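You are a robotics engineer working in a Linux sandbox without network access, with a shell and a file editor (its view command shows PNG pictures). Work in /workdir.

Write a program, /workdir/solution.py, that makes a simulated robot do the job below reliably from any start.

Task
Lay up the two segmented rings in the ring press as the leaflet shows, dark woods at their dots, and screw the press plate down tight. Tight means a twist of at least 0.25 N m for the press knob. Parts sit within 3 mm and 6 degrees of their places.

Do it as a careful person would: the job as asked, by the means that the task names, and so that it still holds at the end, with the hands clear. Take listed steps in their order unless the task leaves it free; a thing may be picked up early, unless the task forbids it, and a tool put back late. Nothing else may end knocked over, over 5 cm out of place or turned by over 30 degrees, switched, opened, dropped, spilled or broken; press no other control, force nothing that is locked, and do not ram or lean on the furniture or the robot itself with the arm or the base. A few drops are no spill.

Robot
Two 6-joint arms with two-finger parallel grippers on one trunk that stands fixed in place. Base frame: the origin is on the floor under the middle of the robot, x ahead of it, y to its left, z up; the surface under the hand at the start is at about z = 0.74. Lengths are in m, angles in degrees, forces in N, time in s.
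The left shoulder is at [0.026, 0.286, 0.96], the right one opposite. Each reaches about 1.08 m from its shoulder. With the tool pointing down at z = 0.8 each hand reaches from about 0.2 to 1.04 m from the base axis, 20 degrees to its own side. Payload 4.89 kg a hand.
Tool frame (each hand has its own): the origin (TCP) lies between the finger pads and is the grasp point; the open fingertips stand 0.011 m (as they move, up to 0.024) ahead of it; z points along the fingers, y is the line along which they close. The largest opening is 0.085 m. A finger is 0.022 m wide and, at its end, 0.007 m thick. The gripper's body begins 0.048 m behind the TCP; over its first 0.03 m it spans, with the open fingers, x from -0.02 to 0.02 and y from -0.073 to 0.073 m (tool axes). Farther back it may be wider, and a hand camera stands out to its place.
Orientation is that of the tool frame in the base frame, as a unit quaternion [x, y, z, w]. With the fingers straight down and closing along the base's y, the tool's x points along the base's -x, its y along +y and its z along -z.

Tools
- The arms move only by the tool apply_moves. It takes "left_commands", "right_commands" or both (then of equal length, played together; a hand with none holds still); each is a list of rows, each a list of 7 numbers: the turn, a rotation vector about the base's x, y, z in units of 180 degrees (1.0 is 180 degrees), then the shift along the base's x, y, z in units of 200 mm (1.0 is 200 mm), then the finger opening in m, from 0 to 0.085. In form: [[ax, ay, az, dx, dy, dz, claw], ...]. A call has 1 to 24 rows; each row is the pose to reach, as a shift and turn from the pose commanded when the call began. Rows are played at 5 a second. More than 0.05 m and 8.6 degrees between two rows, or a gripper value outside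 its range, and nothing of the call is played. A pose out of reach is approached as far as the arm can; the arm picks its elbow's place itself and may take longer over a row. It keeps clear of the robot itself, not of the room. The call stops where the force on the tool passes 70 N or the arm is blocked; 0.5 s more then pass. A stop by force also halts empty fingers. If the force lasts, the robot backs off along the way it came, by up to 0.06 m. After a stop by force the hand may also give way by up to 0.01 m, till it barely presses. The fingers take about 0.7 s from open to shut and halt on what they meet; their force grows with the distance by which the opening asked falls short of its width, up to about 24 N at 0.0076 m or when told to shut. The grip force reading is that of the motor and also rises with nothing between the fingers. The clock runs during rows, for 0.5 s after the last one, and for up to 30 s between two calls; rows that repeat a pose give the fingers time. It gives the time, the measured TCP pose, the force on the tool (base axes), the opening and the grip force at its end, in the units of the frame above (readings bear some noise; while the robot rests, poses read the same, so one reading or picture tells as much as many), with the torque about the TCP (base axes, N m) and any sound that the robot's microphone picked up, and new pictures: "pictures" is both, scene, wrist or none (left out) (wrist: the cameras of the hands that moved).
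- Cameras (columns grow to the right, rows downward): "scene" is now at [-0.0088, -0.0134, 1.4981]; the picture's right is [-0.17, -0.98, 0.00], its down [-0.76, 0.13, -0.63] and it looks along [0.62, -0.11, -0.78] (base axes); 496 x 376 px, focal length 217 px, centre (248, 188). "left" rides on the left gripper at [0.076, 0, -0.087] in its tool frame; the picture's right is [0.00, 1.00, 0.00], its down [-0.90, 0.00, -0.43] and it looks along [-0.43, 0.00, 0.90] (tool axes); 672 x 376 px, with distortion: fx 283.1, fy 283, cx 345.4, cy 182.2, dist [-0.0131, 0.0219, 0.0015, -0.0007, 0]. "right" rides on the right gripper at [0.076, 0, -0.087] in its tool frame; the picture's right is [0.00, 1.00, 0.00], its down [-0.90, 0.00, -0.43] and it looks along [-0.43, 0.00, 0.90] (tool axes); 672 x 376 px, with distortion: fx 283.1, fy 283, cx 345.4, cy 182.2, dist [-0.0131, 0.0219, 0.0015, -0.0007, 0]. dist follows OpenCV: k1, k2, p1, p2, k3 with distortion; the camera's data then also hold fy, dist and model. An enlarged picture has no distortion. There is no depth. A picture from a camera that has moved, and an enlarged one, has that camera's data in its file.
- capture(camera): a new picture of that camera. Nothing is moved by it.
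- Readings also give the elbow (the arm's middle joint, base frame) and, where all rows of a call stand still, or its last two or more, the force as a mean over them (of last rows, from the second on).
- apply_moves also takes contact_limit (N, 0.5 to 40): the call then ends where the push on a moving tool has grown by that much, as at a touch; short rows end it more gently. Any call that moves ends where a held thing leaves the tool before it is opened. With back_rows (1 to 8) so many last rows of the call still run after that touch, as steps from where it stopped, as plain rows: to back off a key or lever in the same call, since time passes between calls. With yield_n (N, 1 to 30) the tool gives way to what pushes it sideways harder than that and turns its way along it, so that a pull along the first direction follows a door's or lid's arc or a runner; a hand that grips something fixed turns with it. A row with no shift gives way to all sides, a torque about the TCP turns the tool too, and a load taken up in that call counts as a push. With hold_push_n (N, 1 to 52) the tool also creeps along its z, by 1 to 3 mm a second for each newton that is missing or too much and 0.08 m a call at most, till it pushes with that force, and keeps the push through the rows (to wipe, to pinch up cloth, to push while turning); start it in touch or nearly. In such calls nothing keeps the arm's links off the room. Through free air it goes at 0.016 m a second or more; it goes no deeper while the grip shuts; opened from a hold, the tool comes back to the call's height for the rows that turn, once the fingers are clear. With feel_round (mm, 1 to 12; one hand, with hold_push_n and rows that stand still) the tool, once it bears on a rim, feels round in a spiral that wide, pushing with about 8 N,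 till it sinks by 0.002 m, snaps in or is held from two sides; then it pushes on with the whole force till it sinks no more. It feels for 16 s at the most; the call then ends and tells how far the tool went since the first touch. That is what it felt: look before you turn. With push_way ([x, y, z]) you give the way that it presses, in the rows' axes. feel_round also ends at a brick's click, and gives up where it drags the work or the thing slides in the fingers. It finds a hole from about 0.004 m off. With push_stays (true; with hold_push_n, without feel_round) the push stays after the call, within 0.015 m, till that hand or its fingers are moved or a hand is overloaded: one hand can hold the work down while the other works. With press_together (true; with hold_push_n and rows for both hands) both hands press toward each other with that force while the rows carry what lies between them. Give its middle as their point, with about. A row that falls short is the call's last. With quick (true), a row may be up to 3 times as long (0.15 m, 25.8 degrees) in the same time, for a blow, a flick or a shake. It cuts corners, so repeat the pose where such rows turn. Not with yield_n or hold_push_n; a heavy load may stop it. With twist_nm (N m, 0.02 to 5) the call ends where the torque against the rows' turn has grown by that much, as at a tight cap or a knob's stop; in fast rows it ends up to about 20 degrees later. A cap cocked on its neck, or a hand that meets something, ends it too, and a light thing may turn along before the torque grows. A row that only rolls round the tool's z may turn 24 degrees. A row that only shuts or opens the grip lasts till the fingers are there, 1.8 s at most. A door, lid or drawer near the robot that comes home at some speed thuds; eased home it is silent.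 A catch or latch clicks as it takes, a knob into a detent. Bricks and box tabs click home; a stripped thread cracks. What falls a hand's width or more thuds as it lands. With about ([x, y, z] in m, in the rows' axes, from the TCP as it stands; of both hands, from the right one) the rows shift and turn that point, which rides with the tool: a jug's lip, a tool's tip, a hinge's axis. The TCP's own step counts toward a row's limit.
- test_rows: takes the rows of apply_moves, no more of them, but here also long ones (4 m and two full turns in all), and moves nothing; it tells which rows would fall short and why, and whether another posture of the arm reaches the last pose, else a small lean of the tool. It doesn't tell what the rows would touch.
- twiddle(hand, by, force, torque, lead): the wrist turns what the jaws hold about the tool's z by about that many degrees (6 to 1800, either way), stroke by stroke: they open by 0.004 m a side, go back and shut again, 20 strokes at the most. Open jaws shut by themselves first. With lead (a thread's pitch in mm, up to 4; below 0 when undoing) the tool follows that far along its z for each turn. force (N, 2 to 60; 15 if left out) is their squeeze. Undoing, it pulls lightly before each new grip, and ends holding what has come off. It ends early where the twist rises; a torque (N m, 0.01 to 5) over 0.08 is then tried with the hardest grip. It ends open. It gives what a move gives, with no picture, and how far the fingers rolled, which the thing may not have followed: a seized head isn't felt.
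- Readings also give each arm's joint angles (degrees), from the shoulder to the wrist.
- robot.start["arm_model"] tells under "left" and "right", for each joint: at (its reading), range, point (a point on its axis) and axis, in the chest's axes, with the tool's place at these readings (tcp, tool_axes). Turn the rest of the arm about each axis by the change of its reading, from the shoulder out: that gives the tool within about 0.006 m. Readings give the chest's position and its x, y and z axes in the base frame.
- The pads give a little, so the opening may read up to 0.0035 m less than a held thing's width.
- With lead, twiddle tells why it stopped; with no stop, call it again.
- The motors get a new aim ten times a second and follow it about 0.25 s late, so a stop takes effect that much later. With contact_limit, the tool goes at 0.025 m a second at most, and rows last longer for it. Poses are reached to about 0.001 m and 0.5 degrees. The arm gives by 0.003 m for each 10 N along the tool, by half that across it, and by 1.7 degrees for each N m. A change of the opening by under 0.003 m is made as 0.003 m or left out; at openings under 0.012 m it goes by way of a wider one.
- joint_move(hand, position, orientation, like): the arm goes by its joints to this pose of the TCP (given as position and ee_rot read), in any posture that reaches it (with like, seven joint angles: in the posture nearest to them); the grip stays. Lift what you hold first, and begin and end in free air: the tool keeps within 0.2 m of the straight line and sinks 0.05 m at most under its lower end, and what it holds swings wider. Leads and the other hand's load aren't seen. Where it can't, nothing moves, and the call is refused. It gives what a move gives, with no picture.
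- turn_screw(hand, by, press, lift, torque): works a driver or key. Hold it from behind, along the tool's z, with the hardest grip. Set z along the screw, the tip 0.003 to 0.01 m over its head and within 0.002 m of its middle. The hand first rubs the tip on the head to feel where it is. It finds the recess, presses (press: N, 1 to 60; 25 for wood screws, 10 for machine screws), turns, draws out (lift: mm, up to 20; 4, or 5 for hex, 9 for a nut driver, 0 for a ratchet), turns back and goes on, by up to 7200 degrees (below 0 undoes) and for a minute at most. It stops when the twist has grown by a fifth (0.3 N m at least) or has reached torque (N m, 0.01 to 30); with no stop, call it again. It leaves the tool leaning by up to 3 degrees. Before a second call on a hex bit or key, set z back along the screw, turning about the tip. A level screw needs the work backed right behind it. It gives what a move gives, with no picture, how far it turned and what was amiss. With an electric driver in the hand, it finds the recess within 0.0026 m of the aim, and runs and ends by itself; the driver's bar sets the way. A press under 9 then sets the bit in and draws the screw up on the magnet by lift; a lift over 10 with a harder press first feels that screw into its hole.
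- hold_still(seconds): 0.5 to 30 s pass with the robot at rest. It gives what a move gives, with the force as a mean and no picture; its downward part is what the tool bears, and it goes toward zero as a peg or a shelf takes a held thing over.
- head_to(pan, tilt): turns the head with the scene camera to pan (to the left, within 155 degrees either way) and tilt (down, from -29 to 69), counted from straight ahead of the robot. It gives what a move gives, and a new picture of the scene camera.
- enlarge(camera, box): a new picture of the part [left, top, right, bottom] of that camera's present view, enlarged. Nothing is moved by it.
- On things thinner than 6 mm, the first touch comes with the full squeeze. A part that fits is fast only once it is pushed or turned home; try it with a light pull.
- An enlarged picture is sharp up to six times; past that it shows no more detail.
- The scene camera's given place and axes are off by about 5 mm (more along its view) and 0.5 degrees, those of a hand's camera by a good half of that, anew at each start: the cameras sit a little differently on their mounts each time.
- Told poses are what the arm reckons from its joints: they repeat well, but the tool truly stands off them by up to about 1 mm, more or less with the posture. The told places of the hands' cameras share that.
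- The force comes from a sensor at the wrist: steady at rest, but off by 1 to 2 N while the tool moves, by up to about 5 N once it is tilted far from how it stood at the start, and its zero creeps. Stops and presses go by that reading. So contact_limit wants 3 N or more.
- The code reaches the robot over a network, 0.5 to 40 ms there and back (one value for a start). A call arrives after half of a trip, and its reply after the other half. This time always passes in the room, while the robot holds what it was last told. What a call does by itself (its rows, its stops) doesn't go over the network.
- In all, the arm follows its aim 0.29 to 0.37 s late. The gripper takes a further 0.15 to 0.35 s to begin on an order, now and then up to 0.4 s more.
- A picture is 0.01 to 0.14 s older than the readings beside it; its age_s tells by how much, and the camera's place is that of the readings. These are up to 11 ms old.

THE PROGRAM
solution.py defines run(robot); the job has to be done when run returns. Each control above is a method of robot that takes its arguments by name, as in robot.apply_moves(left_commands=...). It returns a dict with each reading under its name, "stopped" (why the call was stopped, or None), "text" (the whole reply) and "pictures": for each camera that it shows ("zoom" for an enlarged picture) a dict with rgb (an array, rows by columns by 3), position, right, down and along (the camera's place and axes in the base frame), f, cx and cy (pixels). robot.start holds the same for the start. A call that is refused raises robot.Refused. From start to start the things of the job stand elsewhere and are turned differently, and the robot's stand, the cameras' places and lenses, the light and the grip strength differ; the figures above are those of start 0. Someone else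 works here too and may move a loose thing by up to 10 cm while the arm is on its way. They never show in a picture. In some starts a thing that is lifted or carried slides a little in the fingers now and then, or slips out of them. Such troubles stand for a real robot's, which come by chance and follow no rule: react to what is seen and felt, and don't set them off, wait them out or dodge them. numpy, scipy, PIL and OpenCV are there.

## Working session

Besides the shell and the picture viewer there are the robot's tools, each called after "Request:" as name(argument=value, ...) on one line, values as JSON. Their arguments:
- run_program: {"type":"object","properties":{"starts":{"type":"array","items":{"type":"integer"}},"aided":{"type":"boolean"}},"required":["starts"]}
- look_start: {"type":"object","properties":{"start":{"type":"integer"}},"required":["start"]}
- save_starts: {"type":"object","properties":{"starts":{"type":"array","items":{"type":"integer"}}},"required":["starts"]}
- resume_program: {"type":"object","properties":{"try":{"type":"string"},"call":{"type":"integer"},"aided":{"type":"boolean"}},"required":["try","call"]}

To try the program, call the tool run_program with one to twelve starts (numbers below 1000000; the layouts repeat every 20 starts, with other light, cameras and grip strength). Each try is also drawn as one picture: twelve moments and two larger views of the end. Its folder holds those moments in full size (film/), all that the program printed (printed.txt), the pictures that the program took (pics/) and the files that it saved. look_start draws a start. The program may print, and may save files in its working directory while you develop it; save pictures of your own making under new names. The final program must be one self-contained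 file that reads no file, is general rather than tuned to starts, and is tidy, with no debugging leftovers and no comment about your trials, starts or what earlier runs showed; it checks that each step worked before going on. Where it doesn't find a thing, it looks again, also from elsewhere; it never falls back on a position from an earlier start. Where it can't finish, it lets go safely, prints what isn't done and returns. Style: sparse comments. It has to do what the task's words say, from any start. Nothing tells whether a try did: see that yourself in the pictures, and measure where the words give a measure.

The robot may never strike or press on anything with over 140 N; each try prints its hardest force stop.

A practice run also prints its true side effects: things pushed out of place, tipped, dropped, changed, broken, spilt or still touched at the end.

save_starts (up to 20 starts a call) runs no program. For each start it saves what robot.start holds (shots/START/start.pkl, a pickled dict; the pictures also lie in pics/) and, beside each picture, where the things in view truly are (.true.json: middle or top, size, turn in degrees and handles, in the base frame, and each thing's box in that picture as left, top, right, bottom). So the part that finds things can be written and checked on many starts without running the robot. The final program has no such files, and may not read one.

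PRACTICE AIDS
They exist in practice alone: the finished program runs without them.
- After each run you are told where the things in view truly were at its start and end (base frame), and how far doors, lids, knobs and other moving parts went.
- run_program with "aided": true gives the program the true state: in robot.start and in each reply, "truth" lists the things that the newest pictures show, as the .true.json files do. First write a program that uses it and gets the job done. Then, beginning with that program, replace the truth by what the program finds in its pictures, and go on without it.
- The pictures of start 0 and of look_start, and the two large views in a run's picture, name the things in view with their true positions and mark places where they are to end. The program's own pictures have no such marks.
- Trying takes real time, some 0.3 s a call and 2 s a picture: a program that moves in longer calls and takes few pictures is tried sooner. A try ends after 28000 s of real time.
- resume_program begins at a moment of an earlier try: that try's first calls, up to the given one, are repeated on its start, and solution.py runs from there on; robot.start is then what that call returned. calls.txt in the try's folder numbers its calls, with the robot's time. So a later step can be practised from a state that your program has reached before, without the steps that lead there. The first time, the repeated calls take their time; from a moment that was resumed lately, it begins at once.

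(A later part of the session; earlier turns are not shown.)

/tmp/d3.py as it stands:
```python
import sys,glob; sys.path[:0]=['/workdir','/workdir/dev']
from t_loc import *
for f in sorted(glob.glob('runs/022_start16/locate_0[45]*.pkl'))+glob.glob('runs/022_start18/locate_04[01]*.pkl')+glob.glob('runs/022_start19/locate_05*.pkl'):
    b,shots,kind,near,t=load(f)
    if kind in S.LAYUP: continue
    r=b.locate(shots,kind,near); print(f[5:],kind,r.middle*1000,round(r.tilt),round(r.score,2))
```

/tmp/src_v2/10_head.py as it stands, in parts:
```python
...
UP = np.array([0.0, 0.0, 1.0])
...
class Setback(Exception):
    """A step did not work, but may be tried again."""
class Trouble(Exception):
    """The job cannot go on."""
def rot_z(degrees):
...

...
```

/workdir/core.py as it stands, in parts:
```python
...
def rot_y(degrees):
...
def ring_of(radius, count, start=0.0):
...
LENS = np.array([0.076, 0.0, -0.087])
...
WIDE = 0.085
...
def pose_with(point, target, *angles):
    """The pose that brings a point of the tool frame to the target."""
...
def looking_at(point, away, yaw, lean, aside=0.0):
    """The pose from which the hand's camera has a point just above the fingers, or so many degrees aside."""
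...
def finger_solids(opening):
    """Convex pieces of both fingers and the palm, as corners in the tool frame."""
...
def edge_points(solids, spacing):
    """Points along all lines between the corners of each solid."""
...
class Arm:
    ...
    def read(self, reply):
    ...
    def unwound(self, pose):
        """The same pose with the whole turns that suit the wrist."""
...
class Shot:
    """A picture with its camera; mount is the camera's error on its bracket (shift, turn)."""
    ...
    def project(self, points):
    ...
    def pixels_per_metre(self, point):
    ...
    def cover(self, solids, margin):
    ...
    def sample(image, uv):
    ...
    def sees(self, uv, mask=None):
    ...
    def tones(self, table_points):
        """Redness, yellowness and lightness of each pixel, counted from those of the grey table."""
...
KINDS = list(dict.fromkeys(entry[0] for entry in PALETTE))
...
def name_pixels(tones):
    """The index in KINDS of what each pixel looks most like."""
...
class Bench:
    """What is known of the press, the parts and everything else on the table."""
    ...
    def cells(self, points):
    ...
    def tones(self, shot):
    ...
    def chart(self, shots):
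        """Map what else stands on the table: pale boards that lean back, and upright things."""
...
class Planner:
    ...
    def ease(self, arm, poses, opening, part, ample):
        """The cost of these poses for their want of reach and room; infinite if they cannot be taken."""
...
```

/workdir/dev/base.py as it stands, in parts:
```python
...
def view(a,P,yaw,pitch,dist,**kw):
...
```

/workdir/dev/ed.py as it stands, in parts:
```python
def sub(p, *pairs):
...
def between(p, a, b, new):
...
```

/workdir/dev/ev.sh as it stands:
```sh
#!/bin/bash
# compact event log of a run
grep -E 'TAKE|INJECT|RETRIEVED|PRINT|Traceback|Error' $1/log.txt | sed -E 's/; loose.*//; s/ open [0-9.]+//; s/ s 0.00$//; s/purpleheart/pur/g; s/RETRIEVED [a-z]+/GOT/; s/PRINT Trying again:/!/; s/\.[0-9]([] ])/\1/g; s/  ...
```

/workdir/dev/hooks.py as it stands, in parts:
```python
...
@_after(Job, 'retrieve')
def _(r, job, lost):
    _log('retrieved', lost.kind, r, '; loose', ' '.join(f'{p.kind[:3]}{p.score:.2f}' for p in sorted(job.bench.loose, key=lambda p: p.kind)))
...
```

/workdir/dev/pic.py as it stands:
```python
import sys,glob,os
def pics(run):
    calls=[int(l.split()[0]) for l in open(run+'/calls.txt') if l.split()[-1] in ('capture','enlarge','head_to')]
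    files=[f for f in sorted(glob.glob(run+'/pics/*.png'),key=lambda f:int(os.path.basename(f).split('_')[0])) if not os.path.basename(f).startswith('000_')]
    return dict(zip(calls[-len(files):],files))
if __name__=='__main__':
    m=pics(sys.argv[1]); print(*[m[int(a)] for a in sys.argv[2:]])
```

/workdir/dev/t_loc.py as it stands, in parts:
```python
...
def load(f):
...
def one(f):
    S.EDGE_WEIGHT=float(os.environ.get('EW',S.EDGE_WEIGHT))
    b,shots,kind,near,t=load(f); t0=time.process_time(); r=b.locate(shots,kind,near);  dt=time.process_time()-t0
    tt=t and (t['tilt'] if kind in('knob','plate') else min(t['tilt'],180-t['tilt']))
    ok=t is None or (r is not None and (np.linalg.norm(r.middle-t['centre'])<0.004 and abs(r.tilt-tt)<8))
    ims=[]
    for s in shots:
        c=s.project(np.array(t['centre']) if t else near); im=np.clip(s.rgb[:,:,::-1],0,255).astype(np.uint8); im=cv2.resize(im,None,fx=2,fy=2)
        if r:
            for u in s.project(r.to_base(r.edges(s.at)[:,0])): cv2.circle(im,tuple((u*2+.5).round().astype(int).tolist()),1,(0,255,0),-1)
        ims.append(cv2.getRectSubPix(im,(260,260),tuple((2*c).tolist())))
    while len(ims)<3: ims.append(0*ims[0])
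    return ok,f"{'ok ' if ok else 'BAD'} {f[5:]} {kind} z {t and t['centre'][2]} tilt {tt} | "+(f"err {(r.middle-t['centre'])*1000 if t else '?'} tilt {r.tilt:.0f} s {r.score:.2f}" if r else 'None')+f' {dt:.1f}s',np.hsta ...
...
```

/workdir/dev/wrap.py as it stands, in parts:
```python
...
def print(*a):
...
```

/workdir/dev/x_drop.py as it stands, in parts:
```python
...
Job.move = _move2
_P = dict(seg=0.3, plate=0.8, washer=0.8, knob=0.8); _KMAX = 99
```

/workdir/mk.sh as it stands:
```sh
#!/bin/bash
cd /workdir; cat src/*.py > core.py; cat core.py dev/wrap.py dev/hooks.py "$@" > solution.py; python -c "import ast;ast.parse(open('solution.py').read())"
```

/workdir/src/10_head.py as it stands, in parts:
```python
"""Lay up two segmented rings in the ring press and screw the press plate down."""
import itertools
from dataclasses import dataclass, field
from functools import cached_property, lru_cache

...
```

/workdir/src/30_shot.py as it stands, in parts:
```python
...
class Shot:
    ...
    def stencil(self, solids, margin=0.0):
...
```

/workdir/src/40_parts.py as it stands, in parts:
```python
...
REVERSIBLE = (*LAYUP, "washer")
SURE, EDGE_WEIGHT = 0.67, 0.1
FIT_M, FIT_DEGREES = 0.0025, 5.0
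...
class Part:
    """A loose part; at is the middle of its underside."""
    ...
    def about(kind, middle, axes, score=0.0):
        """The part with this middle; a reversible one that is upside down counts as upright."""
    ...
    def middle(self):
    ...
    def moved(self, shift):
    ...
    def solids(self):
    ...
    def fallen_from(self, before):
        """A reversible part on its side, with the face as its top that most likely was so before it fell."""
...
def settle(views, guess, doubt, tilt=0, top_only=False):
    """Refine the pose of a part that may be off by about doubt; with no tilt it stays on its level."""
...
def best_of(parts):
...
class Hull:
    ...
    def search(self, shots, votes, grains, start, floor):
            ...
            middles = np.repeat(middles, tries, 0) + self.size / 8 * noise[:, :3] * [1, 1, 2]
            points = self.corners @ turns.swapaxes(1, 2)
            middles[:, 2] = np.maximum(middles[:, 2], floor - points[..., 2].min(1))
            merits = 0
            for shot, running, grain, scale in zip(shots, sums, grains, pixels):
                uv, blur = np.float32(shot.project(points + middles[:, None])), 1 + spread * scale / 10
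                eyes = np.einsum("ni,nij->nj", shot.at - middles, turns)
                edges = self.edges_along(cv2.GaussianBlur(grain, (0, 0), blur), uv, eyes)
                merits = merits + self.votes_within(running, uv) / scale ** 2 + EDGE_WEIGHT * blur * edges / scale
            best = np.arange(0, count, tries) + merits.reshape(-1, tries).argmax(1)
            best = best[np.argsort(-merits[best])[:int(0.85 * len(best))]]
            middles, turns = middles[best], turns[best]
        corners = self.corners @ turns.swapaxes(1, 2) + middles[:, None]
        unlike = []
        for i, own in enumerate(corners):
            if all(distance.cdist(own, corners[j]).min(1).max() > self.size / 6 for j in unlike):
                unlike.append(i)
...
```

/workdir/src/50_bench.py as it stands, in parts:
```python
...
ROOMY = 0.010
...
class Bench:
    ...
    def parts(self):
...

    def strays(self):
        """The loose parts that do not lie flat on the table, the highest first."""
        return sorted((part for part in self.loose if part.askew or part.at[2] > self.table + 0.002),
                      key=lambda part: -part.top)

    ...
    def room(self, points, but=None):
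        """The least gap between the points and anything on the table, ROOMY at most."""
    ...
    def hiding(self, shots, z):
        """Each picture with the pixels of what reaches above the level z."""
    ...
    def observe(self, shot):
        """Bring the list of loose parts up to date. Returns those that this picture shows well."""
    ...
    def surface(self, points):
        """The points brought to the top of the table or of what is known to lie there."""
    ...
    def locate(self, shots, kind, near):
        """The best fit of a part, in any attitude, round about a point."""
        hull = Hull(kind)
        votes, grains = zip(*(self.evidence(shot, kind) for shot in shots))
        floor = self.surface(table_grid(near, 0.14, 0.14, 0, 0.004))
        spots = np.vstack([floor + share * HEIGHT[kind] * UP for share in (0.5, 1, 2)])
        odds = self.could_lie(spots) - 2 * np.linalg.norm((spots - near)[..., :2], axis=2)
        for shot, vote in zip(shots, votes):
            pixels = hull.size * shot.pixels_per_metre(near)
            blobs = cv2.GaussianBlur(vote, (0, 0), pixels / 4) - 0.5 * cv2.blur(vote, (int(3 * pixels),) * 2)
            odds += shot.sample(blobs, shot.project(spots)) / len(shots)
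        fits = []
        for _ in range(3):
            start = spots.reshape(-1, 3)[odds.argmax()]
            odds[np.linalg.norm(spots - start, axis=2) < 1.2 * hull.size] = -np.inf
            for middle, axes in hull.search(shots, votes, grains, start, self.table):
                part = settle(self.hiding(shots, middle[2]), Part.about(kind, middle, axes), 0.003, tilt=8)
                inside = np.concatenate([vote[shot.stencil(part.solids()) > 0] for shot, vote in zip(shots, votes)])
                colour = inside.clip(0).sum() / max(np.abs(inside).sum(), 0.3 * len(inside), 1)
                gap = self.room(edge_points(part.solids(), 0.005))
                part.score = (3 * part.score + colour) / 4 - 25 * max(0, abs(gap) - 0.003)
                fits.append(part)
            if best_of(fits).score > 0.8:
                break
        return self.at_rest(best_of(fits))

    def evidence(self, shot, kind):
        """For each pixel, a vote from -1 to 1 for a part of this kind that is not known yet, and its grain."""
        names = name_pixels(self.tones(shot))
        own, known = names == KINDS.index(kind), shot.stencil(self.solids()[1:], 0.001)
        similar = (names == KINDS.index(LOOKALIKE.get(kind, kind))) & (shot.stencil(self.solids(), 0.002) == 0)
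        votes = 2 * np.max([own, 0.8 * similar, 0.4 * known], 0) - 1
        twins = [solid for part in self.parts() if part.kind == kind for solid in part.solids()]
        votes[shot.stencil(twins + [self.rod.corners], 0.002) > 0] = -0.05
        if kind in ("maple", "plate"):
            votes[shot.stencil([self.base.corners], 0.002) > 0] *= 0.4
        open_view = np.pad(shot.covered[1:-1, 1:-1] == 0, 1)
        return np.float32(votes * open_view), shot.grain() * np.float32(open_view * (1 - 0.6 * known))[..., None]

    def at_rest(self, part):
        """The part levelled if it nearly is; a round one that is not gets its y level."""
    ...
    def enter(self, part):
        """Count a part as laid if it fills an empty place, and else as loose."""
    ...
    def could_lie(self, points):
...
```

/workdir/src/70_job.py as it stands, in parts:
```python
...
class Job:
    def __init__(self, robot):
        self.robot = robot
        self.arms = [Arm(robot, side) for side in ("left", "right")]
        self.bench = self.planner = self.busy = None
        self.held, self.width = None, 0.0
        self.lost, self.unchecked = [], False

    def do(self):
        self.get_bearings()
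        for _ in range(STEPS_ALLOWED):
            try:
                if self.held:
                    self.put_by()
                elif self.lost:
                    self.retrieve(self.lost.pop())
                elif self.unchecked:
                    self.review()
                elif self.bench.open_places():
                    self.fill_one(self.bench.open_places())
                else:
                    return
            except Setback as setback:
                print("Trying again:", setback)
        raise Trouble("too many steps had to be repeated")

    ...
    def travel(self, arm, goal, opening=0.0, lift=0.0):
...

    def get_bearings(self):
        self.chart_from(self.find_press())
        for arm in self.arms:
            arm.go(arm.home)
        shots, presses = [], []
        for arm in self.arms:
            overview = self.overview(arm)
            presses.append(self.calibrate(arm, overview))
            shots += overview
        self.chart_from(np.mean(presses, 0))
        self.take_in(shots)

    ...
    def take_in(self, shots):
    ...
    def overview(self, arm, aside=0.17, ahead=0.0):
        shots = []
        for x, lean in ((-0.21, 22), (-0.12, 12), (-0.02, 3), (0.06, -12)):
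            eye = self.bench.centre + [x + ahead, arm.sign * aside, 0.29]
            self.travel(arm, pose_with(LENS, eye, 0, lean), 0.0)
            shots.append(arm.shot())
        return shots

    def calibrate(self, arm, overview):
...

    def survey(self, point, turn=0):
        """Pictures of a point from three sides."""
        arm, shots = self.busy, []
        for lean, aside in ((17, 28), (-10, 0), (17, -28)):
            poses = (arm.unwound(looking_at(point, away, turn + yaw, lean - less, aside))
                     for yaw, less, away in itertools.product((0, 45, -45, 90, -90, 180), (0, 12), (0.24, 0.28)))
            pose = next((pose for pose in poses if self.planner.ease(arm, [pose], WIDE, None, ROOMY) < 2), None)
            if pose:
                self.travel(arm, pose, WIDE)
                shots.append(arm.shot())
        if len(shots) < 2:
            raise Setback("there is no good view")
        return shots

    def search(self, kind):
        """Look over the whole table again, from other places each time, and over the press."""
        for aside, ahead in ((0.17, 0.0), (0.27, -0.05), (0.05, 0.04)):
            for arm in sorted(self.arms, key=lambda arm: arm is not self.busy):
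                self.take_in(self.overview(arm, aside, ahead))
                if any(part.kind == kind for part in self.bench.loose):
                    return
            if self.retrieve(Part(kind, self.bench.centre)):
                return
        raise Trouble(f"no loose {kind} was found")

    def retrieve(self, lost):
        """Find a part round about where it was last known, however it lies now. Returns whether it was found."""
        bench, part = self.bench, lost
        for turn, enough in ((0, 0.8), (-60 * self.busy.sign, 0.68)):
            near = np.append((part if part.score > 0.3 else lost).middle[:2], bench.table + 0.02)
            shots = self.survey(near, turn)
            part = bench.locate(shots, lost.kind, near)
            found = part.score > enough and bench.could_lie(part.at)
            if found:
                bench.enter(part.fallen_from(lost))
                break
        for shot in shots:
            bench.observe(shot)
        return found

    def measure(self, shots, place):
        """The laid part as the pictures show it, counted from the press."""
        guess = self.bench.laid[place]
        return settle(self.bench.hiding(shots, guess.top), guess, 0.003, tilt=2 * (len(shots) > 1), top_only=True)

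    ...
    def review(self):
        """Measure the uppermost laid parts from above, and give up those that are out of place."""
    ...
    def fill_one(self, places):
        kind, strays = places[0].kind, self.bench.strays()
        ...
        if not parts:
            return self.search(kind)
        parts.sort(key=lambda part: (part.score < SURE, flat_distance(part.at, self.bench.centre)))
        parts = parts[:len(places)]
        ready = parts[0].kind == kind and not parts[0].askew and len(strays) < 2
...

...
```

```bash
cd /workdir && python - <<'E'
import sys; sys.path.insert(0,'dev')
from ed import *
between('src/50_bench.py','''            for middle, axes in hull.search(''','''    def evidence(''','''            guesses = [Part.about(kind, *pose) for pose in hull.search(shots, votes, grains, start, self.table)]
            flat = Part(kind, self.surface(guesses[0].middle), rot_z(guesses[0].yaw))
            for guess in guesses + [flat]:
                part = settle(self.hiding(shots, guess.middle[2]), guess, 0.004, tilt=8 * (guess is not flat))
                inside = np.concatenate([vote[shot.stencil(part.solids()) > 0] for shot, vote in zip(shots, votes)])
                colour = inside.clip(0).sum() / max(np.abs(inside).sum(), 0.3 * len(inside), 1)
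                gap = self.room(edge_points(part.solids(), 0.005))
                part.score = (3 * part.score + colour) / 4 - 25 * max(0, abs(gap) - 0.003) - 0.03 * part.askew
                fits.append(part)
            if best_of(fits).score > BEYOND_DOUBT:
                break
        return self.at_rest(best_of(fits))

''')
sub('src/40_parts.py',("SURE, EDGE_WEIGHT = 0.67, 0.1","LIKELY, SURE, BEYOND_DOUBT = 0.6, 0.67, 0.78"),("EDGE_WEIGHT * blur","0.1 * blur"))
sub('dev/t_loc.py',("    S.EDGE_WEIGHT=float(os.environ.get('EW',S.EDGE_WEIGHT))\n",""))
sub('src/50_bench.py',('''    def strays(self):''','''    def lacks(self, kind):
        return sum(part.kind == kind for part in self.parts()) < sum(place.kind == kind for place in self.places)

    def strays(self):'''))
sub('src/70_job.py',('''        self.lost, self.unchecked = [], False
''','''        self.lost, self.missing, self.unchecked = [], [], False
'''),('''                elif self.lost:
                    self.retrieve(self.lost.pop())
                elif self.unchecked:
                    self.review()
''','''                elif self.lost:
                    self.missing.append(self.lost.pop())
                    if self.retrieve(self.missing[-1]):
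                        self.missing.pop()
                elif self.unchecked:
                    self.review()
                elif self.missing:
                    self.search(self.missing.pop())
'''),("            return self.search(kind)\n","            return self.search(Part(kind, self.bench.centre))\n"),
('''            eye = self.bench.centre + [x + ahead, arm.sign * aside, 0.29]
            self.travel(arm, pose_with(LENS, eye, 0, lean), 0.0)
            shots.append(arm.shot())
        return shots
''','''            pose = pose_with(LENS, self.bench.centre + [x + ahead, arm.sign * aside, 0.29], 0, lean)
            shots += self.view(arm, [pose.moved([-back, 0, 0]) for back in (0, 0.04, 0.08)], 0.0)
        return shots
'''),('''    def get_bearings(self):''','''    def view(self, arm, poses, opening):
        """A list with a picture from the first of the poses that the hand gets to, if any."""
        for pose in itertools.islice((pose for pose in poses if self.planner.ease(arm, [pose], WIDE, None, ROOMY) < 3), 2):
            with suppress(Setback):
                self.travel(arm, pose, opening)
                return [arm.shot()]
        return []

    def get_bearings(self):'''))
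sub('src/10_head.py',("import itertools\n","import itertools\nfrom contextlib import suppress\n"))
between('src/70_job.py','    def survey(','    def measure(','''    def survey(self, point, turn=0):
        """Pictures of a point from three sides, as far as can be from where nothing hides it."""
        def hidden(pose):
            return self.bench.room(point + np.linspace(0.1, 0.5, 25)[:, None] * (pose.at + pose.axes @ LENS - point)) < 0.003

        arm, shots = self.busy, []
        for lean, aside in ((17, 28), (-10, 0), (17, -28)):
            poses = [arm.unwound(looking_at(point, away, turn + yaw, lean - less, aside))
                     for yaw, less, away in itertools.product((0, 45, -45, 90, -90, 180), (0, 12), (0.24, 0.28))]
            shots += self.view(arm, sorted(poses, key=hidden), WIDE)
        if len(shots) < 2:
            raise Setback("there is no good view")
        return shots

    def retrieve(self, lost, turn=0):
        """Look for a part round about where it was last known, however it lies now. Returns whether none is lacking."""
        bench, part = self.bench, lost
        for more, enough in ((0, BEYOND_DOUBT), (50, LIKELY)):
            near = bench.surface((part if part.score > 0.2 else lost).middle) + 0.01 * UP
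            shots = self.survey(near, -self.busy.sign * (turn + more))
            part = bench.locate(shots, lost.kind, near)
            if part.score > enough and bench.could_lie(part.at):
                bench.enter(part.fallen_from(lost))
                break
        for shot in shots:
            bench.observe(shot)
        return part.score > enough or not bench.lacks(lost.kind)

    def search(self, lost):
        """Look over the whole table and the press again, from other places each time."""
        bench = self.bench
        for aside, ahead, turn in ((0.17, 0.0, -40), (0.27, -0.05, 90), (0.05, 0.04, 20)):
            for arm in sorted(self.arms, key=lambda arm: arm is not self.busy):
                if bench.lacks(lost.kind):
                    self.take_in(self.overview(arm, aside, ahead))
            for where in (lost, Part(lost.kind, bench.centre)):
                with suppress(Setback):
                    if not bench.lacks(lost.kind) or self.retrieve(where, turn):
                        return
        raise Trouble(f"a {lost.kind} was not found")

''')
E
./mk.sh; python /tmp/d3.py;  V=1 OMP_NUM_THREADS=1 python dev/t_loc.py runs/0*/locate*.pkl > /tmp/loc.txt; tail -1 /tmp/loc.txt; grep -E '^BAD| s 0\.[0-7]| s -' /tmp/loc.txt | grep -v washer | cut -c1-120
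```

```text
022_start16/locate_0462.pkl plate [855.8 212.6 754.8] 0 0.98
022_start16/locate_0495.pkl washer [803.1   3.6 761.8] 0 0.43
022_start16/locate_0501.pkl washer [803.    3.6 761.8] 0 0.78
022_start16/locate_0530.pkl washer [814.1   1.  764.2] 60 0.48
022_start16/locate_0536.pkl washer [805.4   1.9 770.3] 51 0.36
022_start16/locate_0559.pkl washer [803.    3.3 761.8] 0 0.37
022_start16/locate_0565.pkl washer [807.6  10.2 761.8] 0 0.24
022_start16/locate_0597.pkl washer [813.2   3.8 767. ] 60 0.46
022_start18/locate_0405.pkl plate [711.7  36.  777. ] 15 0.74
022_start18/locate_0411.pkl plate [712.   35.9 776.3] 15 0.8
022_start19/locate_0524.pkl washer [ 799.8 -171.8  743.7] 0 0.65
022_start19/locate_0563.pkl knob [ 732.9 -121.4  822.5] 0 0.96
022_start19/locate_0530.pkl washer [ 798.9 -171.4  743.7] 0 0.8
228 of 230
ok  019_start13/locate_0057.pkl walnut z None tilt None | err ? tilt 9 s 0.37 1.6s
BAD 022_start17/locate_0197.pkl maple z 0.75 tilt 0 | err [  76.5 -110.4   20.2] tilt 90 s 0.83 1.6s
ok  022_start17/locate_0346.pkl maple z 0.771 tilt 90 | err [0.9 0.7 0.9] tilt 90 s 0.76 1.7s
ok  022_start17/locate_0375.pkl maple z 0.771 tilt 90 | err [ 0.1  0.8 -0.3] tilt 90 s 0.79 0.9s
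ok  022_start18/locate_0405.pkl plate z None tilt None | err ? tilt 15 s 0.74 4.8s
ok  022_start18/locate_0435.pkl purpleheart z 0.768 tilt 0 | err [-0.   1.   0.2] tilt 0 s 0.76 1.6s
ok  022_start18/locate_0441.pkl purpleheart z 0.768 tilt 0 | err [0.  1.1 0.1] tilt 0 s 0.74 1.6s
ok  022_start18/locate_0564.pkl purpleheart z 0.768 tilt 0 | err [ 0.4 -0.2  0.3] tilt 0 s 0.77 1.7s
ok  022_start18/locate_0634.pkl cherry z None tilt None | err ? tilt 0 s 0.32 1.7s
ok  022_start18/locate_0640.pkl cherry z None tilt None | err ? tilt 0 s 0.19 1.6s
ok  022_start18/locate_0649.pkl cherry z 0.75 tilt 0 | err [ 0.4 -0.1 -0.4] tilt 0 s 0.66 1.6s
ok  022_start18/locate_0655.pkl cherry z 0.75 tilt 0 | err [ 0.5  0.1 -0.4] tilt 0 s 0.67 1.6s
BAD 022_start18/locate_0694.pkl cherry z 0.75 tilt 0 | err [-10.5   4.3  -0.4] tilt 0 s 0.49 1.6s
```

```bash
cd /workdir && sed -i 's/seg=0.3,/seg=0.25,/' dev/x_drop.py && ./mk.sh dev/x_drop.py
```

```text
(no output)
```

Request:
run_program(starts=[16,17,18,20], aided=true)

```text
start 16: the program ran to its end; ended at 1143 s after 715 calls; force stops 0; side effects: none; picture: runs/023_start16/film.png
truly, at the start (base frame, m): walnut segment middle [0.47, 0.035, 0.75], turned 65.0 degrees; walnut segment middle [0.725, -0.241, 0.75], turned 29.0 degrees; walnut segment middle [0.549, 0.202, 0.75], turned -13.0 degrees; walnut segment middle [0.628, -0.182, 0.75], turned -175.0 degrees; maple segment middle [0.532, 0.07, 0.75], turned -11.0 degrees; maple segment middle [0.707, 0.363, 0.75], turned -101.0 degrees; maple segment middle [0.533, -0.218, 0.75], turned -24.0 degrees; maple segment middle [0.503, 0.288, 0.75], turned 28.0 degrees; purpleheart segment middle [0.716, 0.225, 0.75], turned 155.0 degrees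; purpleheart segment middle [0.728, -0.167, 0.75], turned -15.0 degrees; purpleheart segment middle [0.652, -0.11, 0.75], turned -179.0 degrees; purpleheart segment middle [0.825, -0.217, 0.75], turned 116.0 degrees; cherry segment middle [0.629, 0.213, 0.75], turned 179.0 degrees; cherry segment middle [0.867, -0.084, 0.75], turned -19.0 degrees; cherry segment middle [0.777, 0.205, 0.75], turned -177.0 degrees; cherry segment middle [0.769, 0.311, 0.75], turned 4.0 degrees
truly, at the end (base frame, m): walnut segment middle [0.72, -0.004, 0.768], turned -90.0 degrees; walnut segment middle [0.671, 0.045, 0.768], turned 180.0 degrees; maple segment middle [0.685, 0.01, 0.768], turned -135.0 degrees; purpleheart segment middle [0.771, 0.066, 0.788], turned 22.0 degrees; purpleheart segment middle [0.741, -0.008, 0.788], turned -68.0 degrees; purpleheart segment middle [0.668, 0.023, 0.788], turned -157.0 degrees; cherry segment middle [0.772, 0.023, 0.788], turned -23.0 degrees; cherry segment middle [0.698, -0.006, 0.788], turned -113.0 degrees; cherry segment middle [0.667, 0.065, 0.788], turned 159.0 degrees; press plate middle [0.721, 0.045, 0.813], turned 54.0 degrees; nylon washer middle [0.72, 0.044, 0.832], turned -18.0 degrees; press knob middle [0.882, -0.13, 0.753], turned -32.0 degrees; walnut spacer middle [0.635, 0.425, 0.786], turned -90.0 degrees; walnut spacer middle [0.635, 0.475, 0.786], turned -90.0 degrees; walnut spacer middle [0.635, 0.525, 0.786], turned -90.0 degrees; walnut spacer middle [0.635, 0.575, 0.786], turned -90.0 degrees
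Not finished: there is no room to take a knob. Left to do: 1 knob.

start 17: the program ran to its end; ended at 887 s after 531 calls; force stops 0; side effects: none; picture: runs/023_start17/film.png
truly, at the start (base frame, m): walnut segment middle [0.447, -0.056, 0.75], turned -175.0 degrees; walnut segment middle [0.632, -0.232, 0.75], turned 2.0 degrees; walnut segment middle [0.645, 0.262, 0.75], turned 78.0 degrees; walnut segment middle [0.573, -0.222, 0.75], turned -168.0 degrees; maple segment middle [0.509, 0.2, 0.75], turned 3.0 degrees; maple segment middle [0.625, 0.331, 0.75], turned 177.0 degrees; maple segment middle [0.494, -0.269, 0.75], turned -131.0 degrees; maple segment middle [0.454, 0.372, 0.75], turned -177.0 degrees; purpleheart segment middle [0.618, 0.179, 0.75], turned -33.0 degrees; purpleheart segment middle [0.65, -0.158, 0.75], turned -3.0 degrees; purpleheart segment middle [0.512, -0.174, 0.75], turned -20.0 degrees; purpleheart segment middle [0.711, -0.292, 0.75], turned -10.0 degrees; cherry segment middle [0.488, 0.074, 0.75], turned 174.0 degrees; cherry segment middle [0.696, -0.136, 0.75], turned -6.0 degrees; cherry segment middle [0.786, 0.08, 0.75], turned 154.0 degrees; cherry segment middle [0.736, 0.33, 0.75], turned 33.0 degrees
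truly, at the end (base frame, m): walnut segment middle [0.571, -0.006, 0.768], turned 180.0 degrees; walnut segment middle [0.62, -0.054, 0.768], turned -90.0 degrees; walnut segment middle [0.62, 0.044, 0.768], turned 90.0 degrees; maple segment middle [0.585, -0.04, 0.768], turned -135.0 degrees; maple segment middle [0.585, 0.03, 0.768], turned 135.0 degrees; purpleheart segment middle [0.599, 0.046, 0.788], turned 112.0 degrees; purpleheart segment middle [0.641, -0.056, 0.788], turned -68.0 degrees; purpleheart segment middle [0.569, -0.027, 0.788], turned -157.0 degrees; cherry segment middle [0.599, -0.056, 0.788], turned -112.0 degrees; cherry segment middle [0.569, 0.016, 0.788], turned 157.0 degrees; press plate middle [0.621, -0.005, 0.813], turned -109.0 degrees; nylon washer middle [0.62, -0.005, 0.832], turned 36.0 degrees; press knob middle [0.437, 0.114, 0.753], turned 103.0 degrees; walnut spacer middle [0.535, 0.425, 0.786], turned -90.0 degrees; walnut spacer middle [0.535, 0.475, 0.786], turned -90.0 degrees; walnut spacer middle [0.535, 0.375, 0.786], turned -90.0 degrees
Not finished: there is no room to take a knob. Left to do: 1 knob.

start 18: the program ran to its end; ended at 796 s after 411 calls; force stops 0; side effects: none; picture: runs/023_start18/film.png
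truly, at the start (base frame, m): walnut segment middle [0.449, -0.127, 0.75], turned 179.0 degrees; walnut segment middle [0.69, -0.3, 0.75], turned -168.0 degrees; walnut segment middle [0.422, 0.144, 0.75], turned 85.0 degrees; walnut segment middle [0.437, -0.231, 0.75], turned 179.0 degrees; maple segment middle [0.39, 0.071, 0.75], turned 115.0 degrees; maple segment middle [0.604, 0.183, 0.75], turned 67.0 degrees; maple segment middle [0.497, -0.279, 0.75], turned -91.0 degrees; maple segment middle [0.423, 0.277, 0.75], turned 11.0 degrees; purpleheart segment middle [0.489, 0.078, 0.75], turned -165.0 degrees; purpleheart segment middle [0.62, -0.211, 0.75], turned -13.0 degrees; purpleheart segment middle [0.542, -0.214, 0.75], turned 164.0 degrees; purpleheart segment middle [0.77, -0.192, 0.75], turned -75.0 degrees; cherry segment middle [0.563, 0.104, 0.75], turned 55.0 degrees; cherry segment middle [0.685, -0.238, 0.75], turned 99.0 degrees; cherry segment middle [0.686, 0.111, 0.75], turned 170.0 degrees; cherry segment middle [0.748, 0.271, 0.75], turned 88.0 degrees
truly, at the end (base frame, m): walnut segment middle [0.62, -0.104, 0.768], turned -90.0 degrees; walnut segment middle [0.571, -0.055, 0.768], turned 180.0 degrees; maple segment middle [0.585, -0.09, 0.768], turned -135.0 degrees; purpleheart segment middle [0.569, -0.076, 0.788], turned -157.0 degrees; purpleheart segment middle [0.599, -0.004, 0.788], turned 113.0 degrees; purpleheart segment middle [0.641, -0.107, 0.788], turned -67.0 degrees; cherry segment middle [0.569, -0.035, 0.788], turned 157.0 degrees; cherry segment middle [0.599, -0.107, 0.788], turned -112.0 degrees; press plate middle [0.621, -0.055, 0.813], turned -140.0 degrees; nylon washer middle [0.62, -0.055,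 0.832], turned -83.0 degrees; press knob middle [0.62, -0.055, 0.849], turned 83.0 degrees; walnut spacer middle [0.535, 0.425, 0.786], turned -90.0 degrees; walnut spacer middle [0.535, 0.475, 0.786], turned -90.0 degrees; walnut spacer middle [0.535, 0.375, 0.786], turned -90.0 degrees; walnut spacer middle [0.535, 0.325, 0.786], turned -90.0 degrees; balance weight middle [0.5, 0.55, 0.75], turned 180.0 degrees
Done: both rings are laid up and the press plate is screwed down tight.

start 20: the program ran to its end; ended at 684 s after 431 calls; force stops 0; side effects: none; picture: runs/023_start20/film.png
truly, at the start (base frame, m): walnut segment middle [0.517, -0.292, 0.75], turned 1.0 degrees; walnut segment middle [0.732, -0.389, 0.75], turned 177.0 degrees; walnut segment middle [0.601, 0.159, 0.75], turned 179.0 degrees; walnut segment middle [0.602, -0.342, 0.75], turned 169.0 degrees; maple segment middle [0.484, 0.013, 0.75], turned -23.0 degrees; maple segment middle [0.672, 0.165, 0.75], turned -159.0 degrees; maple segment middle [0.431, -0.251, 0.75], turned 115.0 degrees; maple segment middle [0.424, 0.07, 0.75], turned -8.0 degrees; purpleheart segment middle [0.661, 0.073, 0.75], turned 173.0 degrees; purpleheart segment middle [0.678, -0.276, 0.75], turned -1.0 degrees; purpleheart segment middle [0.614, -0.272, 0.75], turned -129.0 degrees; purpleheart segment middle [0.781, -0.395, 0.75], turned 179.0 degrees; cherry segment middle [0.584, 0.074, 0.75], turned -173.0 degrees; cherry segment middle [0.819, -0.149, 0.75], turned -15.0 degrees; cherry segment middle [0.73, 0.069, 0.75], turned 103.0 degrees; cherry segment middle [0.738, 0.175, 0.75], turned -10.0 degrees
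truly, at the end (base frame, m): walnut segment middle [0.67, -0.155, 0.768], turned -90.0 degrees; walnut segment middle [0.621, -0.106, 0.768], turned 180.0 degrees; maple segment middle [0.635, -0.14, 0.768], turned -135.0 degrees; purpleheart segment middle [0.649, -0.055, 0.788], turned 113.0 degrees; purpleheart segment middle [0.619, -0.126, 0.788], turned -158.0 degrees; purpleheart segment middle [0.692, -0.157, 0.788], turned -68.0 degrees; cherry segment middle [0.691, -0.054, 0.788], turned 68.0 degrees; cherry segment middle [0.649, -0.156, 0.788], turned -113.0 degrees; cherry segment middle [0.619, -0.084, 0.788], turned 158.0 degrees; press plate middle [0.671, -0.105, 0.813], turned -124.0 degrees; nylon washer middle [0.671, -0.105, 0.832], turned 4.0 degrees; press knob middle [0.799, -0.302, 0.753], turned 69.0 degrees; walnut spacer middle [0.585, 0.425, 0.786], turned -90.0 degrees; walnut spacer middle [0.585, 0.375, 0.786], turned -90.0 degrees; walnut spacer middle [0.585, 0.325, 0.786], turned -90.0 degrees; balance weight middle [0.55, 0.5, 0.75], turned 180.0 degrees
Not finished: there is no room to take a knob. Left to do: 1 knob.
```

```bash
cd /workdir; for s in 16 17 20; do echo == $s; dev/ev.sh runs/023_start$s | tail -4 | cut -c1-120; done; echo; dev/ev.sh runs/023_start16 | grep -v TAKE | cut -c1-100 | tail -32 | head -28; python - <<'E'
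import sys,cv2,numpy as np,glob
ims=[]
for s in (16,17,20):
    f=sorted(glob.glob(f'runs/023_start{s}/ov_*_loc0.jpg'))[-1]; a=cv2.imread(f)
    g=np.argwhere((a[...,1]>200)&(a[...,0]<90)&(a[...,2]<90)).mean(0)
    ims.append(cv2.resize(cv2.getRectSubPix(a,(220,220),(float(g[1]),float(g[0]))),None,fx=1.5,fy=1.5))
cv2.imwrite('/tmp/a.png',np.hstack(ims))
E
```

```text
== 16
[693] INJECT knob 6 of 9
[702] GOT knob [ 881 -130. 740. ] yaw 118 tilt 0 s 0.70 true-est [-140 122. 34] 173 ttilt 0
[708] GOT knob [ 880 -130. 769] yaw 110 tilt 179 s 0.85 true-est [-139 122 31] -178 ttilt 0
[714] PRINT Not finished: there is no room to take a knob. Left to do: 1 knob.
== 17
[515] TAKE right knob [429 -4 739] yaw -19 tilt 0 s 0.92 cost 0 lean 0 yaw -19 -> knob [620 -5. 835] yaw 166 tilt 0.0
[521] INJECT knob 4 of 7
[530] GOT knob [437 114. 769] yaw -68 tilt 179 s 0.87 true-est [131 -98 32] -134 ttilt 0
[530] PRINT Not finished: there is no room to take a knob. Left to do: 1 knob.
== 20
[416] TAKE right knob [ 847 -345 739] yaw 5 tilt 0 s 0.77 cost 0 lean 0 yaw 5 -> knob [ 670 -104 835] yaw 156 tilt 0.0
[421] INJECT knob 2 of 5
[430] GOT knob [ 799 -301 768] yaw 55 tilt 179 s 0.85 true-est [-107 144 32] -123 ttilt 0
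[430] PRINT Not finished: there is no room to take a knob. Left to do: 1 knob.

[351] GOT cherry [524 -1 740. ] yaw 45 tilt 0 s 0.93 true-est [ 0 1 -0. ] 0 ttilt 0
[377] INJECT plate 9 of 12
[386] GOT plate [838 175 753] yaw 63 tilt 9 s 0.89 true-est [-82 -52 0] -20 ttilt 0
[398] GOT cherry [757. 125. 759.] yaw 42 tilt 0 s 0.88 true-est [-0. -0. -1.] 0 ttilt 0
[404] GOT pur [806 95 772. ] yaw 19 tilt 90 s 0.86 true-est [ 0. 0 -0] 135 ttilt 90
[419] GOT cherry [528 4 740. ] yaw 44 tilt 0 s 0.87 true-est [ 0 0 -0. ] 0 ttilt 180
[426] INJECT pur 6 of 9
[435] GOT pur [610 80 753] yaw 162 tilt 91 s 0.85 true-est [ 0 0 -0] -10 ttilt 90
[450] GOT plate [428 82 740. ] yaw -112 tilt 0 s 0.98 true-est [100 -77 -5. ] 157 ttilt 180
[465] GOT pur [445 -61 740. ] yaw 45 tilt 0 s 0.97 true-est [ 0 1 -0. ] 0 ttilt 0
[481] GOT cherry [530 -96 740. ] yaw -44 tilt 0 s 0.95 true-est [-0 1 -0. ] 0 ttilt 0
[496] GOT pur [534. 167 740. ] yaw 44 tilt 0 s 0.96 true-est [-0. 0 -0. ] 0 ttilt 0
[513] INJECT pur 6 of 9
[522] GOT pur [698. 95 798. ] yaw 112 tilt 0 s 0.21 true-est [ 1. 1 -20. ] -0 ttilt 0
[528] GOT pur [668 176 740. ] yaw 36 tilt 0 s 0.95 true-est [-0 0 -0. ] 0 ttilt 0
[581] INJECT plate 5 of 8
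[590] GOT plate [420 59 740. ] yaw -143 tilt 0 s 0.31 true-est [246 5 33. ] -57 ttilt 0
[596] GOT plate [463 77 740. ] yaw 152 tilt 0 s 0.98 true-est [203 -12 33. ] 6 ttilt 0
[637] GOT washer [713 44 831] yaw 4 tilt 75 s 0.28 true-est [-49 -21 -44] -161 ttilt 0
[643] GOT washer [710 37 828. ] yaw -45 tilt 0 s 0.25 true-est [-42 -14 -44. ] -111 ttilt 0
[643] Traceback (most recent call last):
TypeError: _() takes 3 positional arguments but 4 were given
[649] GOT washer [721 45 834] yaw 3 tilt 105 s 0.27 true-est [-50. -22. -45] -160 ttilt 0
[655] GOT washer [717 40 828. ] yaw 124 tilt 0 s 0.24 true-est [-19 -46 -44. ] 122 ttilt 180
[655] Traceback (most recent call last):
TypeError: _() takes 3 positional arguments but 4 were given
[660] INJECT washer 12 of 15
[669] GOT washer [770 -45 759] yaw -29 tilt 0 s 0.86 true-est [-29 37 24] -38 ttilt 0
```

View /tmp/a.png

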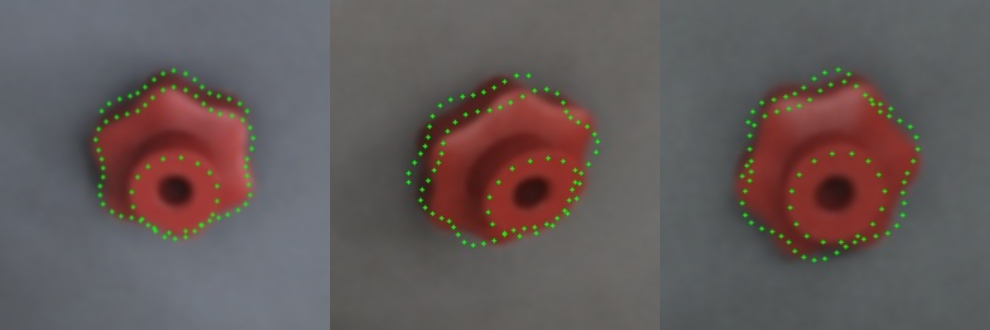

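```bash
cd /workdir && awk '/^\[6(0[89]|1[0-9]|2[0-9]|3[0-7]|5[5-9]) /' runs/023_start16/log.txt | grep -vE "_commands': [0-9]+\} |press \[|before" | cut -c1-190; python dev/t_votes.py runs/023_start16/locate_0637.pkl,0.72,0.045,0.83 runs/023_start16/locate_0649.pkl,0.72,0.045,0.83 >/dev/null
```

```text
[609 984s] held plate [720.   43.3 850.8] yaw -19.8 tilt 0.2 s 0.96 tool [ 0.1 -0.9 37.1] 
[611 988s]   . apply_moves {'left_commands': 6, 'contact_limit': 6.0} [0.7211 0.0449 0.8352] F [-0.1  0.3  2.2] T 0.0 o 0.0356 | None | 
[611 988s] let go
[614 990s] measure 1 plate [0.2 0.3 0. ] -4.9 tilt 0.0 s 0.89  true-est [-22.  -50.5 -25. ] -108.1 ttilt 180
[622 997s] loose kno0.93
[631 1008s] loose kno0.92
[637 1015s] RETRIEVED washer washer [713.9  44.4 831.6] yaw 4.6 tilt 75.1 s 0.28 true-est [-49.8 -21.7 -44.6] -161.6 ttilt 0
[655 1043s] RETRIEVED washer washer [717.1  40.8 828. ] yaw 124.3 tilt 0.0 s 0.24 true-est [-19.1 -46.8 -44. ] 122.7 ttilt 180
[655 1043s] Traceback (most recent call last):
[655 1043s] TAKE right washer [1021.3 -247.2  740. ] yaw 0.6 tilt 0.0 s 0.75 cost 4.5 lean -20 yaw 1 open 0.042 -> washer [719.8  44.2 828. ] yaw 26.1 tilt 0.0 s 0.00
[659 1053s]   . apply_moves {'right_commands': 1, 'contact_limit': 5.0} [ 1.0106 -0.2439  0.7681] F [ 0.1  0.6 -0.2] T -0.01 o 0.0424 | None | Traceback (most recent call last):
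  File "/workdir/dev/t_votes.py", line 10, in <module>
    v=b.votes(s,kind); u=tuple(s.project(c).tolist())
      ^^^^^^^
AttributeError: 'Bench' object has no attribute 'votes'. Did you mean: 'tones'?
```

View /tmp/a.png

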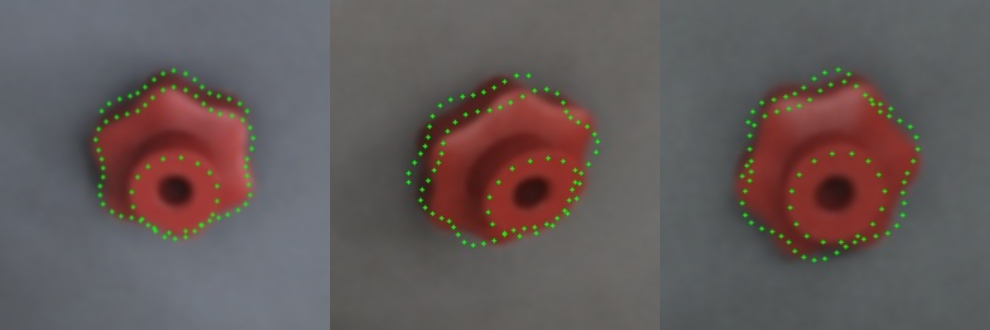

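```bash
cd /workdir && sed -i 's/v=b.votes(s,kind)/v=b.evidence(s,kind)[0]/' dev/t_votes.py; sed -i 's/^def _(r, job, lost):/def _(r, job, lost, *a):/' dev/hooks.py; python - <<'E'
import pickle,glob,sys,cv2,numpy as np,json
sys.path[:0]=['.','dev']
import core as S
from pic import pics
last=None
for f in sorted(glob.glob('runs/023_start16/state_*.pkl')):
    d=pickle.load(open(f,'rb')); w=[(np.round(p[1],3).tolist(),round(p[3],2)) for p in d['loose'] if p[0]=='washer']
    if w!=last: print(f,w); last=w
m=pics('runs/023_start16'); P=np.array([1.021,-0.247,0.748]); ims=[]
b=S.Bench(d['press'])
for k,f in m.items():
    if k>660: break
    j=json.load(open(f[:-4]+'.json')); j['rgb']=cv2.imread(f)[:,:,::-1]; s=S.Shot(j,d['mounts'][0 if 'left' in f else 1]); u=s.project(P)
    if s.sees(u[None]).all() and (k<40 or k>600 or len(ims)<14):
        t=b.tones(s); ring=s.project(P+S.ring_of(0.009,12)); out=s.project(P+S.ring_of(0.03,12)); n=S.name_pixels(t)
        print(k,np.median(s.sample(t,ring),0).round(2),np.median(s.sample(t,out),0).round(2),(s.sample(n,np.round(ring))==S.KINDS.index('washer')).mean().round(1),round(s.pixels_per_metre(P)))
        im=cv2.resize(cv2.getRectSubPix(j['rgb'][:,:,::-1].copy(),(70,70),tuple(u.tolist())),None,fx=2,fy=2); cv2.putText(im,str(k),(2,14),0,.5,(0,255,255)); ims.append(im)
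ims=ims[:20]; ims+=[0*ims[0]]*(-len(ims)%10)
cv2.imwrite('/tmp/a.png',np.vstack([np.hstack(ims[i:i+10]) for i in range(0,len(ims),10)]))
E
```

```text
runs/023_start16/state_0037.pkl []
runs/023_start16/state_0655.pkl [([1.021, -0.247, 0.74], np.float64(0.75))]
runs/023_start16/state_0675.pkl [([0.77, -0.046, 0.76], np.float64(0.86))]
runs/023_start16/state_0687.pkl []
8 [0.03 0.07 0.45] [-0.02 -0.   -0.09] 1.0 699
12 [0.03 0.06 0.46] [-0.    0.   -0.03] 1.0 531
26 [ 0.03  0.04 -0.9 ] [ 0.03  0.04 -0.94] 0.0 714
28 [0.04 0.09 0.37] [ 0.    0.01 -0.19] 1.0 738
30 [0.03 0.07 0.49] [-0.01 -0.   -0.11] 1.0 736
116 [ 0.03  0.02 -0.91] [ 0.03  0.02 -0.94] 0.0 629
122 [ 0.04  0.03 -0.87] [ 0.02  0.03 -0.85] 0.0 646
169 [ 0.04  0.06 -1.02] [ 0.03  0.03 -0.82] 0.0 657
209 [ 0.02  0.02 -0.9 ] [ 0.02  0.02 -0.88] 0.0 648
264 [ 0.04  0.05 -1.2 ] [ 0.04  0.03 -1.01] 0.0 631
268 [ 0.03  0.06 -0.21] [ 0.    0.01 -0.07] 0.4 782
270 [ 0.04  0.05 -0.95] [ 0.02  0.02 -0.51] 0.2 622
299 [ 0.05  0.07 -0.81] [ 0.05  0.06 -0.82] 0.0 641
305 [ 0.04  0.05 -0.82] [ 0.03  0.03 -0.43] 0.0 632
620 [0.03 0.07 0.44] [-0.01 -0.01 -0.13] 0.8 710
629 [ 0.04  0.04 -0.95] [ 0.03  0.04 -1.  ] 0.0 718
631 [0.04 0.09 0.36] [-0.    0.01 -0.21] 1.0 746
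635 [0.04 0.07 0.5 ] [-0.01 -0.   -0.05] 1.0 504
639 [ 0.04  0.03 -0.54] [ 0.04  0.04 -0.87] 0.0 723
641 [0.03 0.07 0.54] [-0.01 -0.01 -0.05] 1.0 609
647 [0.03 0.07 0.48] [-0.   -0.   -0.05] 1.0 504
651 [ 0.03  0.03 -0.49] [ 0.04  0.04 -0.87] 0.0 724
653 [0.03 0.06 0.55] [-0.01 -0.01 -0.04] 1.0 610
657 [0.   0.02 0.52] [-0.04 -0.05 -0.07] 0.9 1916
```

View /tmp/a.png

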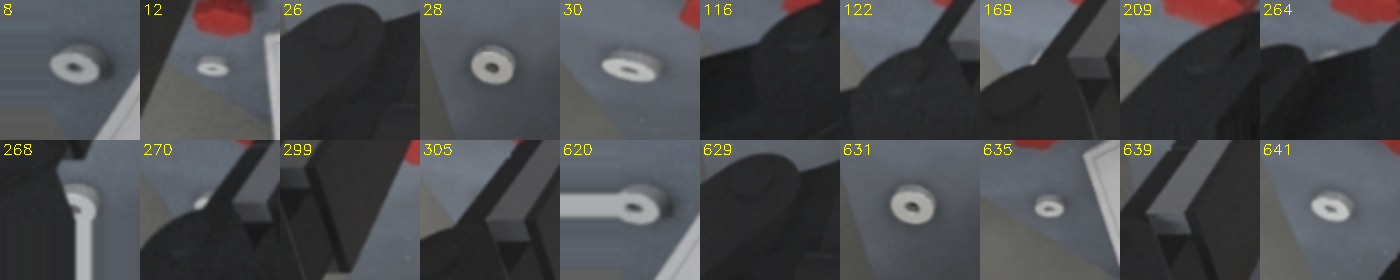

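```bash
cd /workdir && cat > dev/t_over.py <<'E'
import pickle,glob,sys,cv2,numpy as np,json
sys.path[:0]=['.','dev']
import core as S
from pic import pics
def shots_of(run):
    d=pickle.load(open(sorted(glob.glob(run+'/state_*.pkl'))[0],'rb')); m=pics(run); L=open(run+'/log.txt').read().splitlines()
    out=[]
    for side in (0,1):
        ks=[k for k in m if ('left','right')[side] in m[k]][:4]
        for k in ks:
            f=m[k]; j=json.load(open(f[:-4]+'.json')); j['rgb']=cv2.imread(f)[:,:,::-1]; s=S.Shot(j,d['mounts'][side])
            cam=S.rot_y(-S.LENS_TILT)@np.array([[0,-1,0],[1,0,0],[0,0,1]]); ax=s.told_axes@cam.T; at=s.told_at-ax@S.LENS
            s.cover([at+x@ax.T for x in S.finger_solids(0.0)],0.002); s.k=k; out.append(s)
    return d,out
if __name__=='__main__':
    d,shots=shots_of(sys.argv[1]); b=S.Bench(d['press'])
    for s in shots:
        c=b.observe(s); print(s.k,[(np.round(p.at,3).tolist(),round(p.score,2)) for p in b.loose if p.kind=='washer'])
    b.chart(shots); print(len(b.loose),[(np.round(p.at,3).tolist(),round(p.score,2)) for p in b.loose if p.kind=='washer'])
    P=np.array([1.021,-0.247,0]); print(b.on_table[b.cells(P)],b.clutter[b.cells(P)],d['on_table'][b.cells(P)],d['clutter'][b.cells(P)])
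    im=np.dstack([b.on_table*90,b.bare*120,np.clip(b.clutter*1500,0,255)]).astype(np.uint8); i,j=b.cells(P); im[i-1:i+2,j-1:j+2]=255
    cv2.imwrite('/tmp/a.png',cv2.resize(im[::-1,::-1],None,fx=3,fy=3,interpolation=0))
E
python dev/t_over.py runs/023_start16; head -12 runs/023_start16/log.txt | cut -c1-120 | tail -1; grep -h '] loose' runs/02[123]_*/log.txt | awk '$1~/^\[3[0-9]$/{printf "%d:",NF-3; for(i=4;i<=NF;i++) if($i~/was|kno|pla/) printf " %s",$i; print ""}'
```

```text
4 []
6 []
8 []
10 []
22 []
24 []
26 []
28 []
18 []
True 0.0 True 0.0
[19 26s] press [-0.5 -0.8 -0.7] 0.25 score 0.87
19: kno0.90 pla0.79 was0.78
19: kno0.91 pla0.76 was0.74
19: kno0.88 pla0.94 was0.75
19: kno0.93 pla0.78 was0.78
18: kno0.94 pla0.94
19: kno0.93 pla0.93 was0.75
19: kno0.93 pla0.86 was0.73
19: kno0.91 pla0.93 was0.77
18: kno0.93 pla0.95
19: kno0.93 pla0.93 was0.74
19: kno0.92 pla0.86 was0.77
19: kno0.91 pla0.76 was0.75
```

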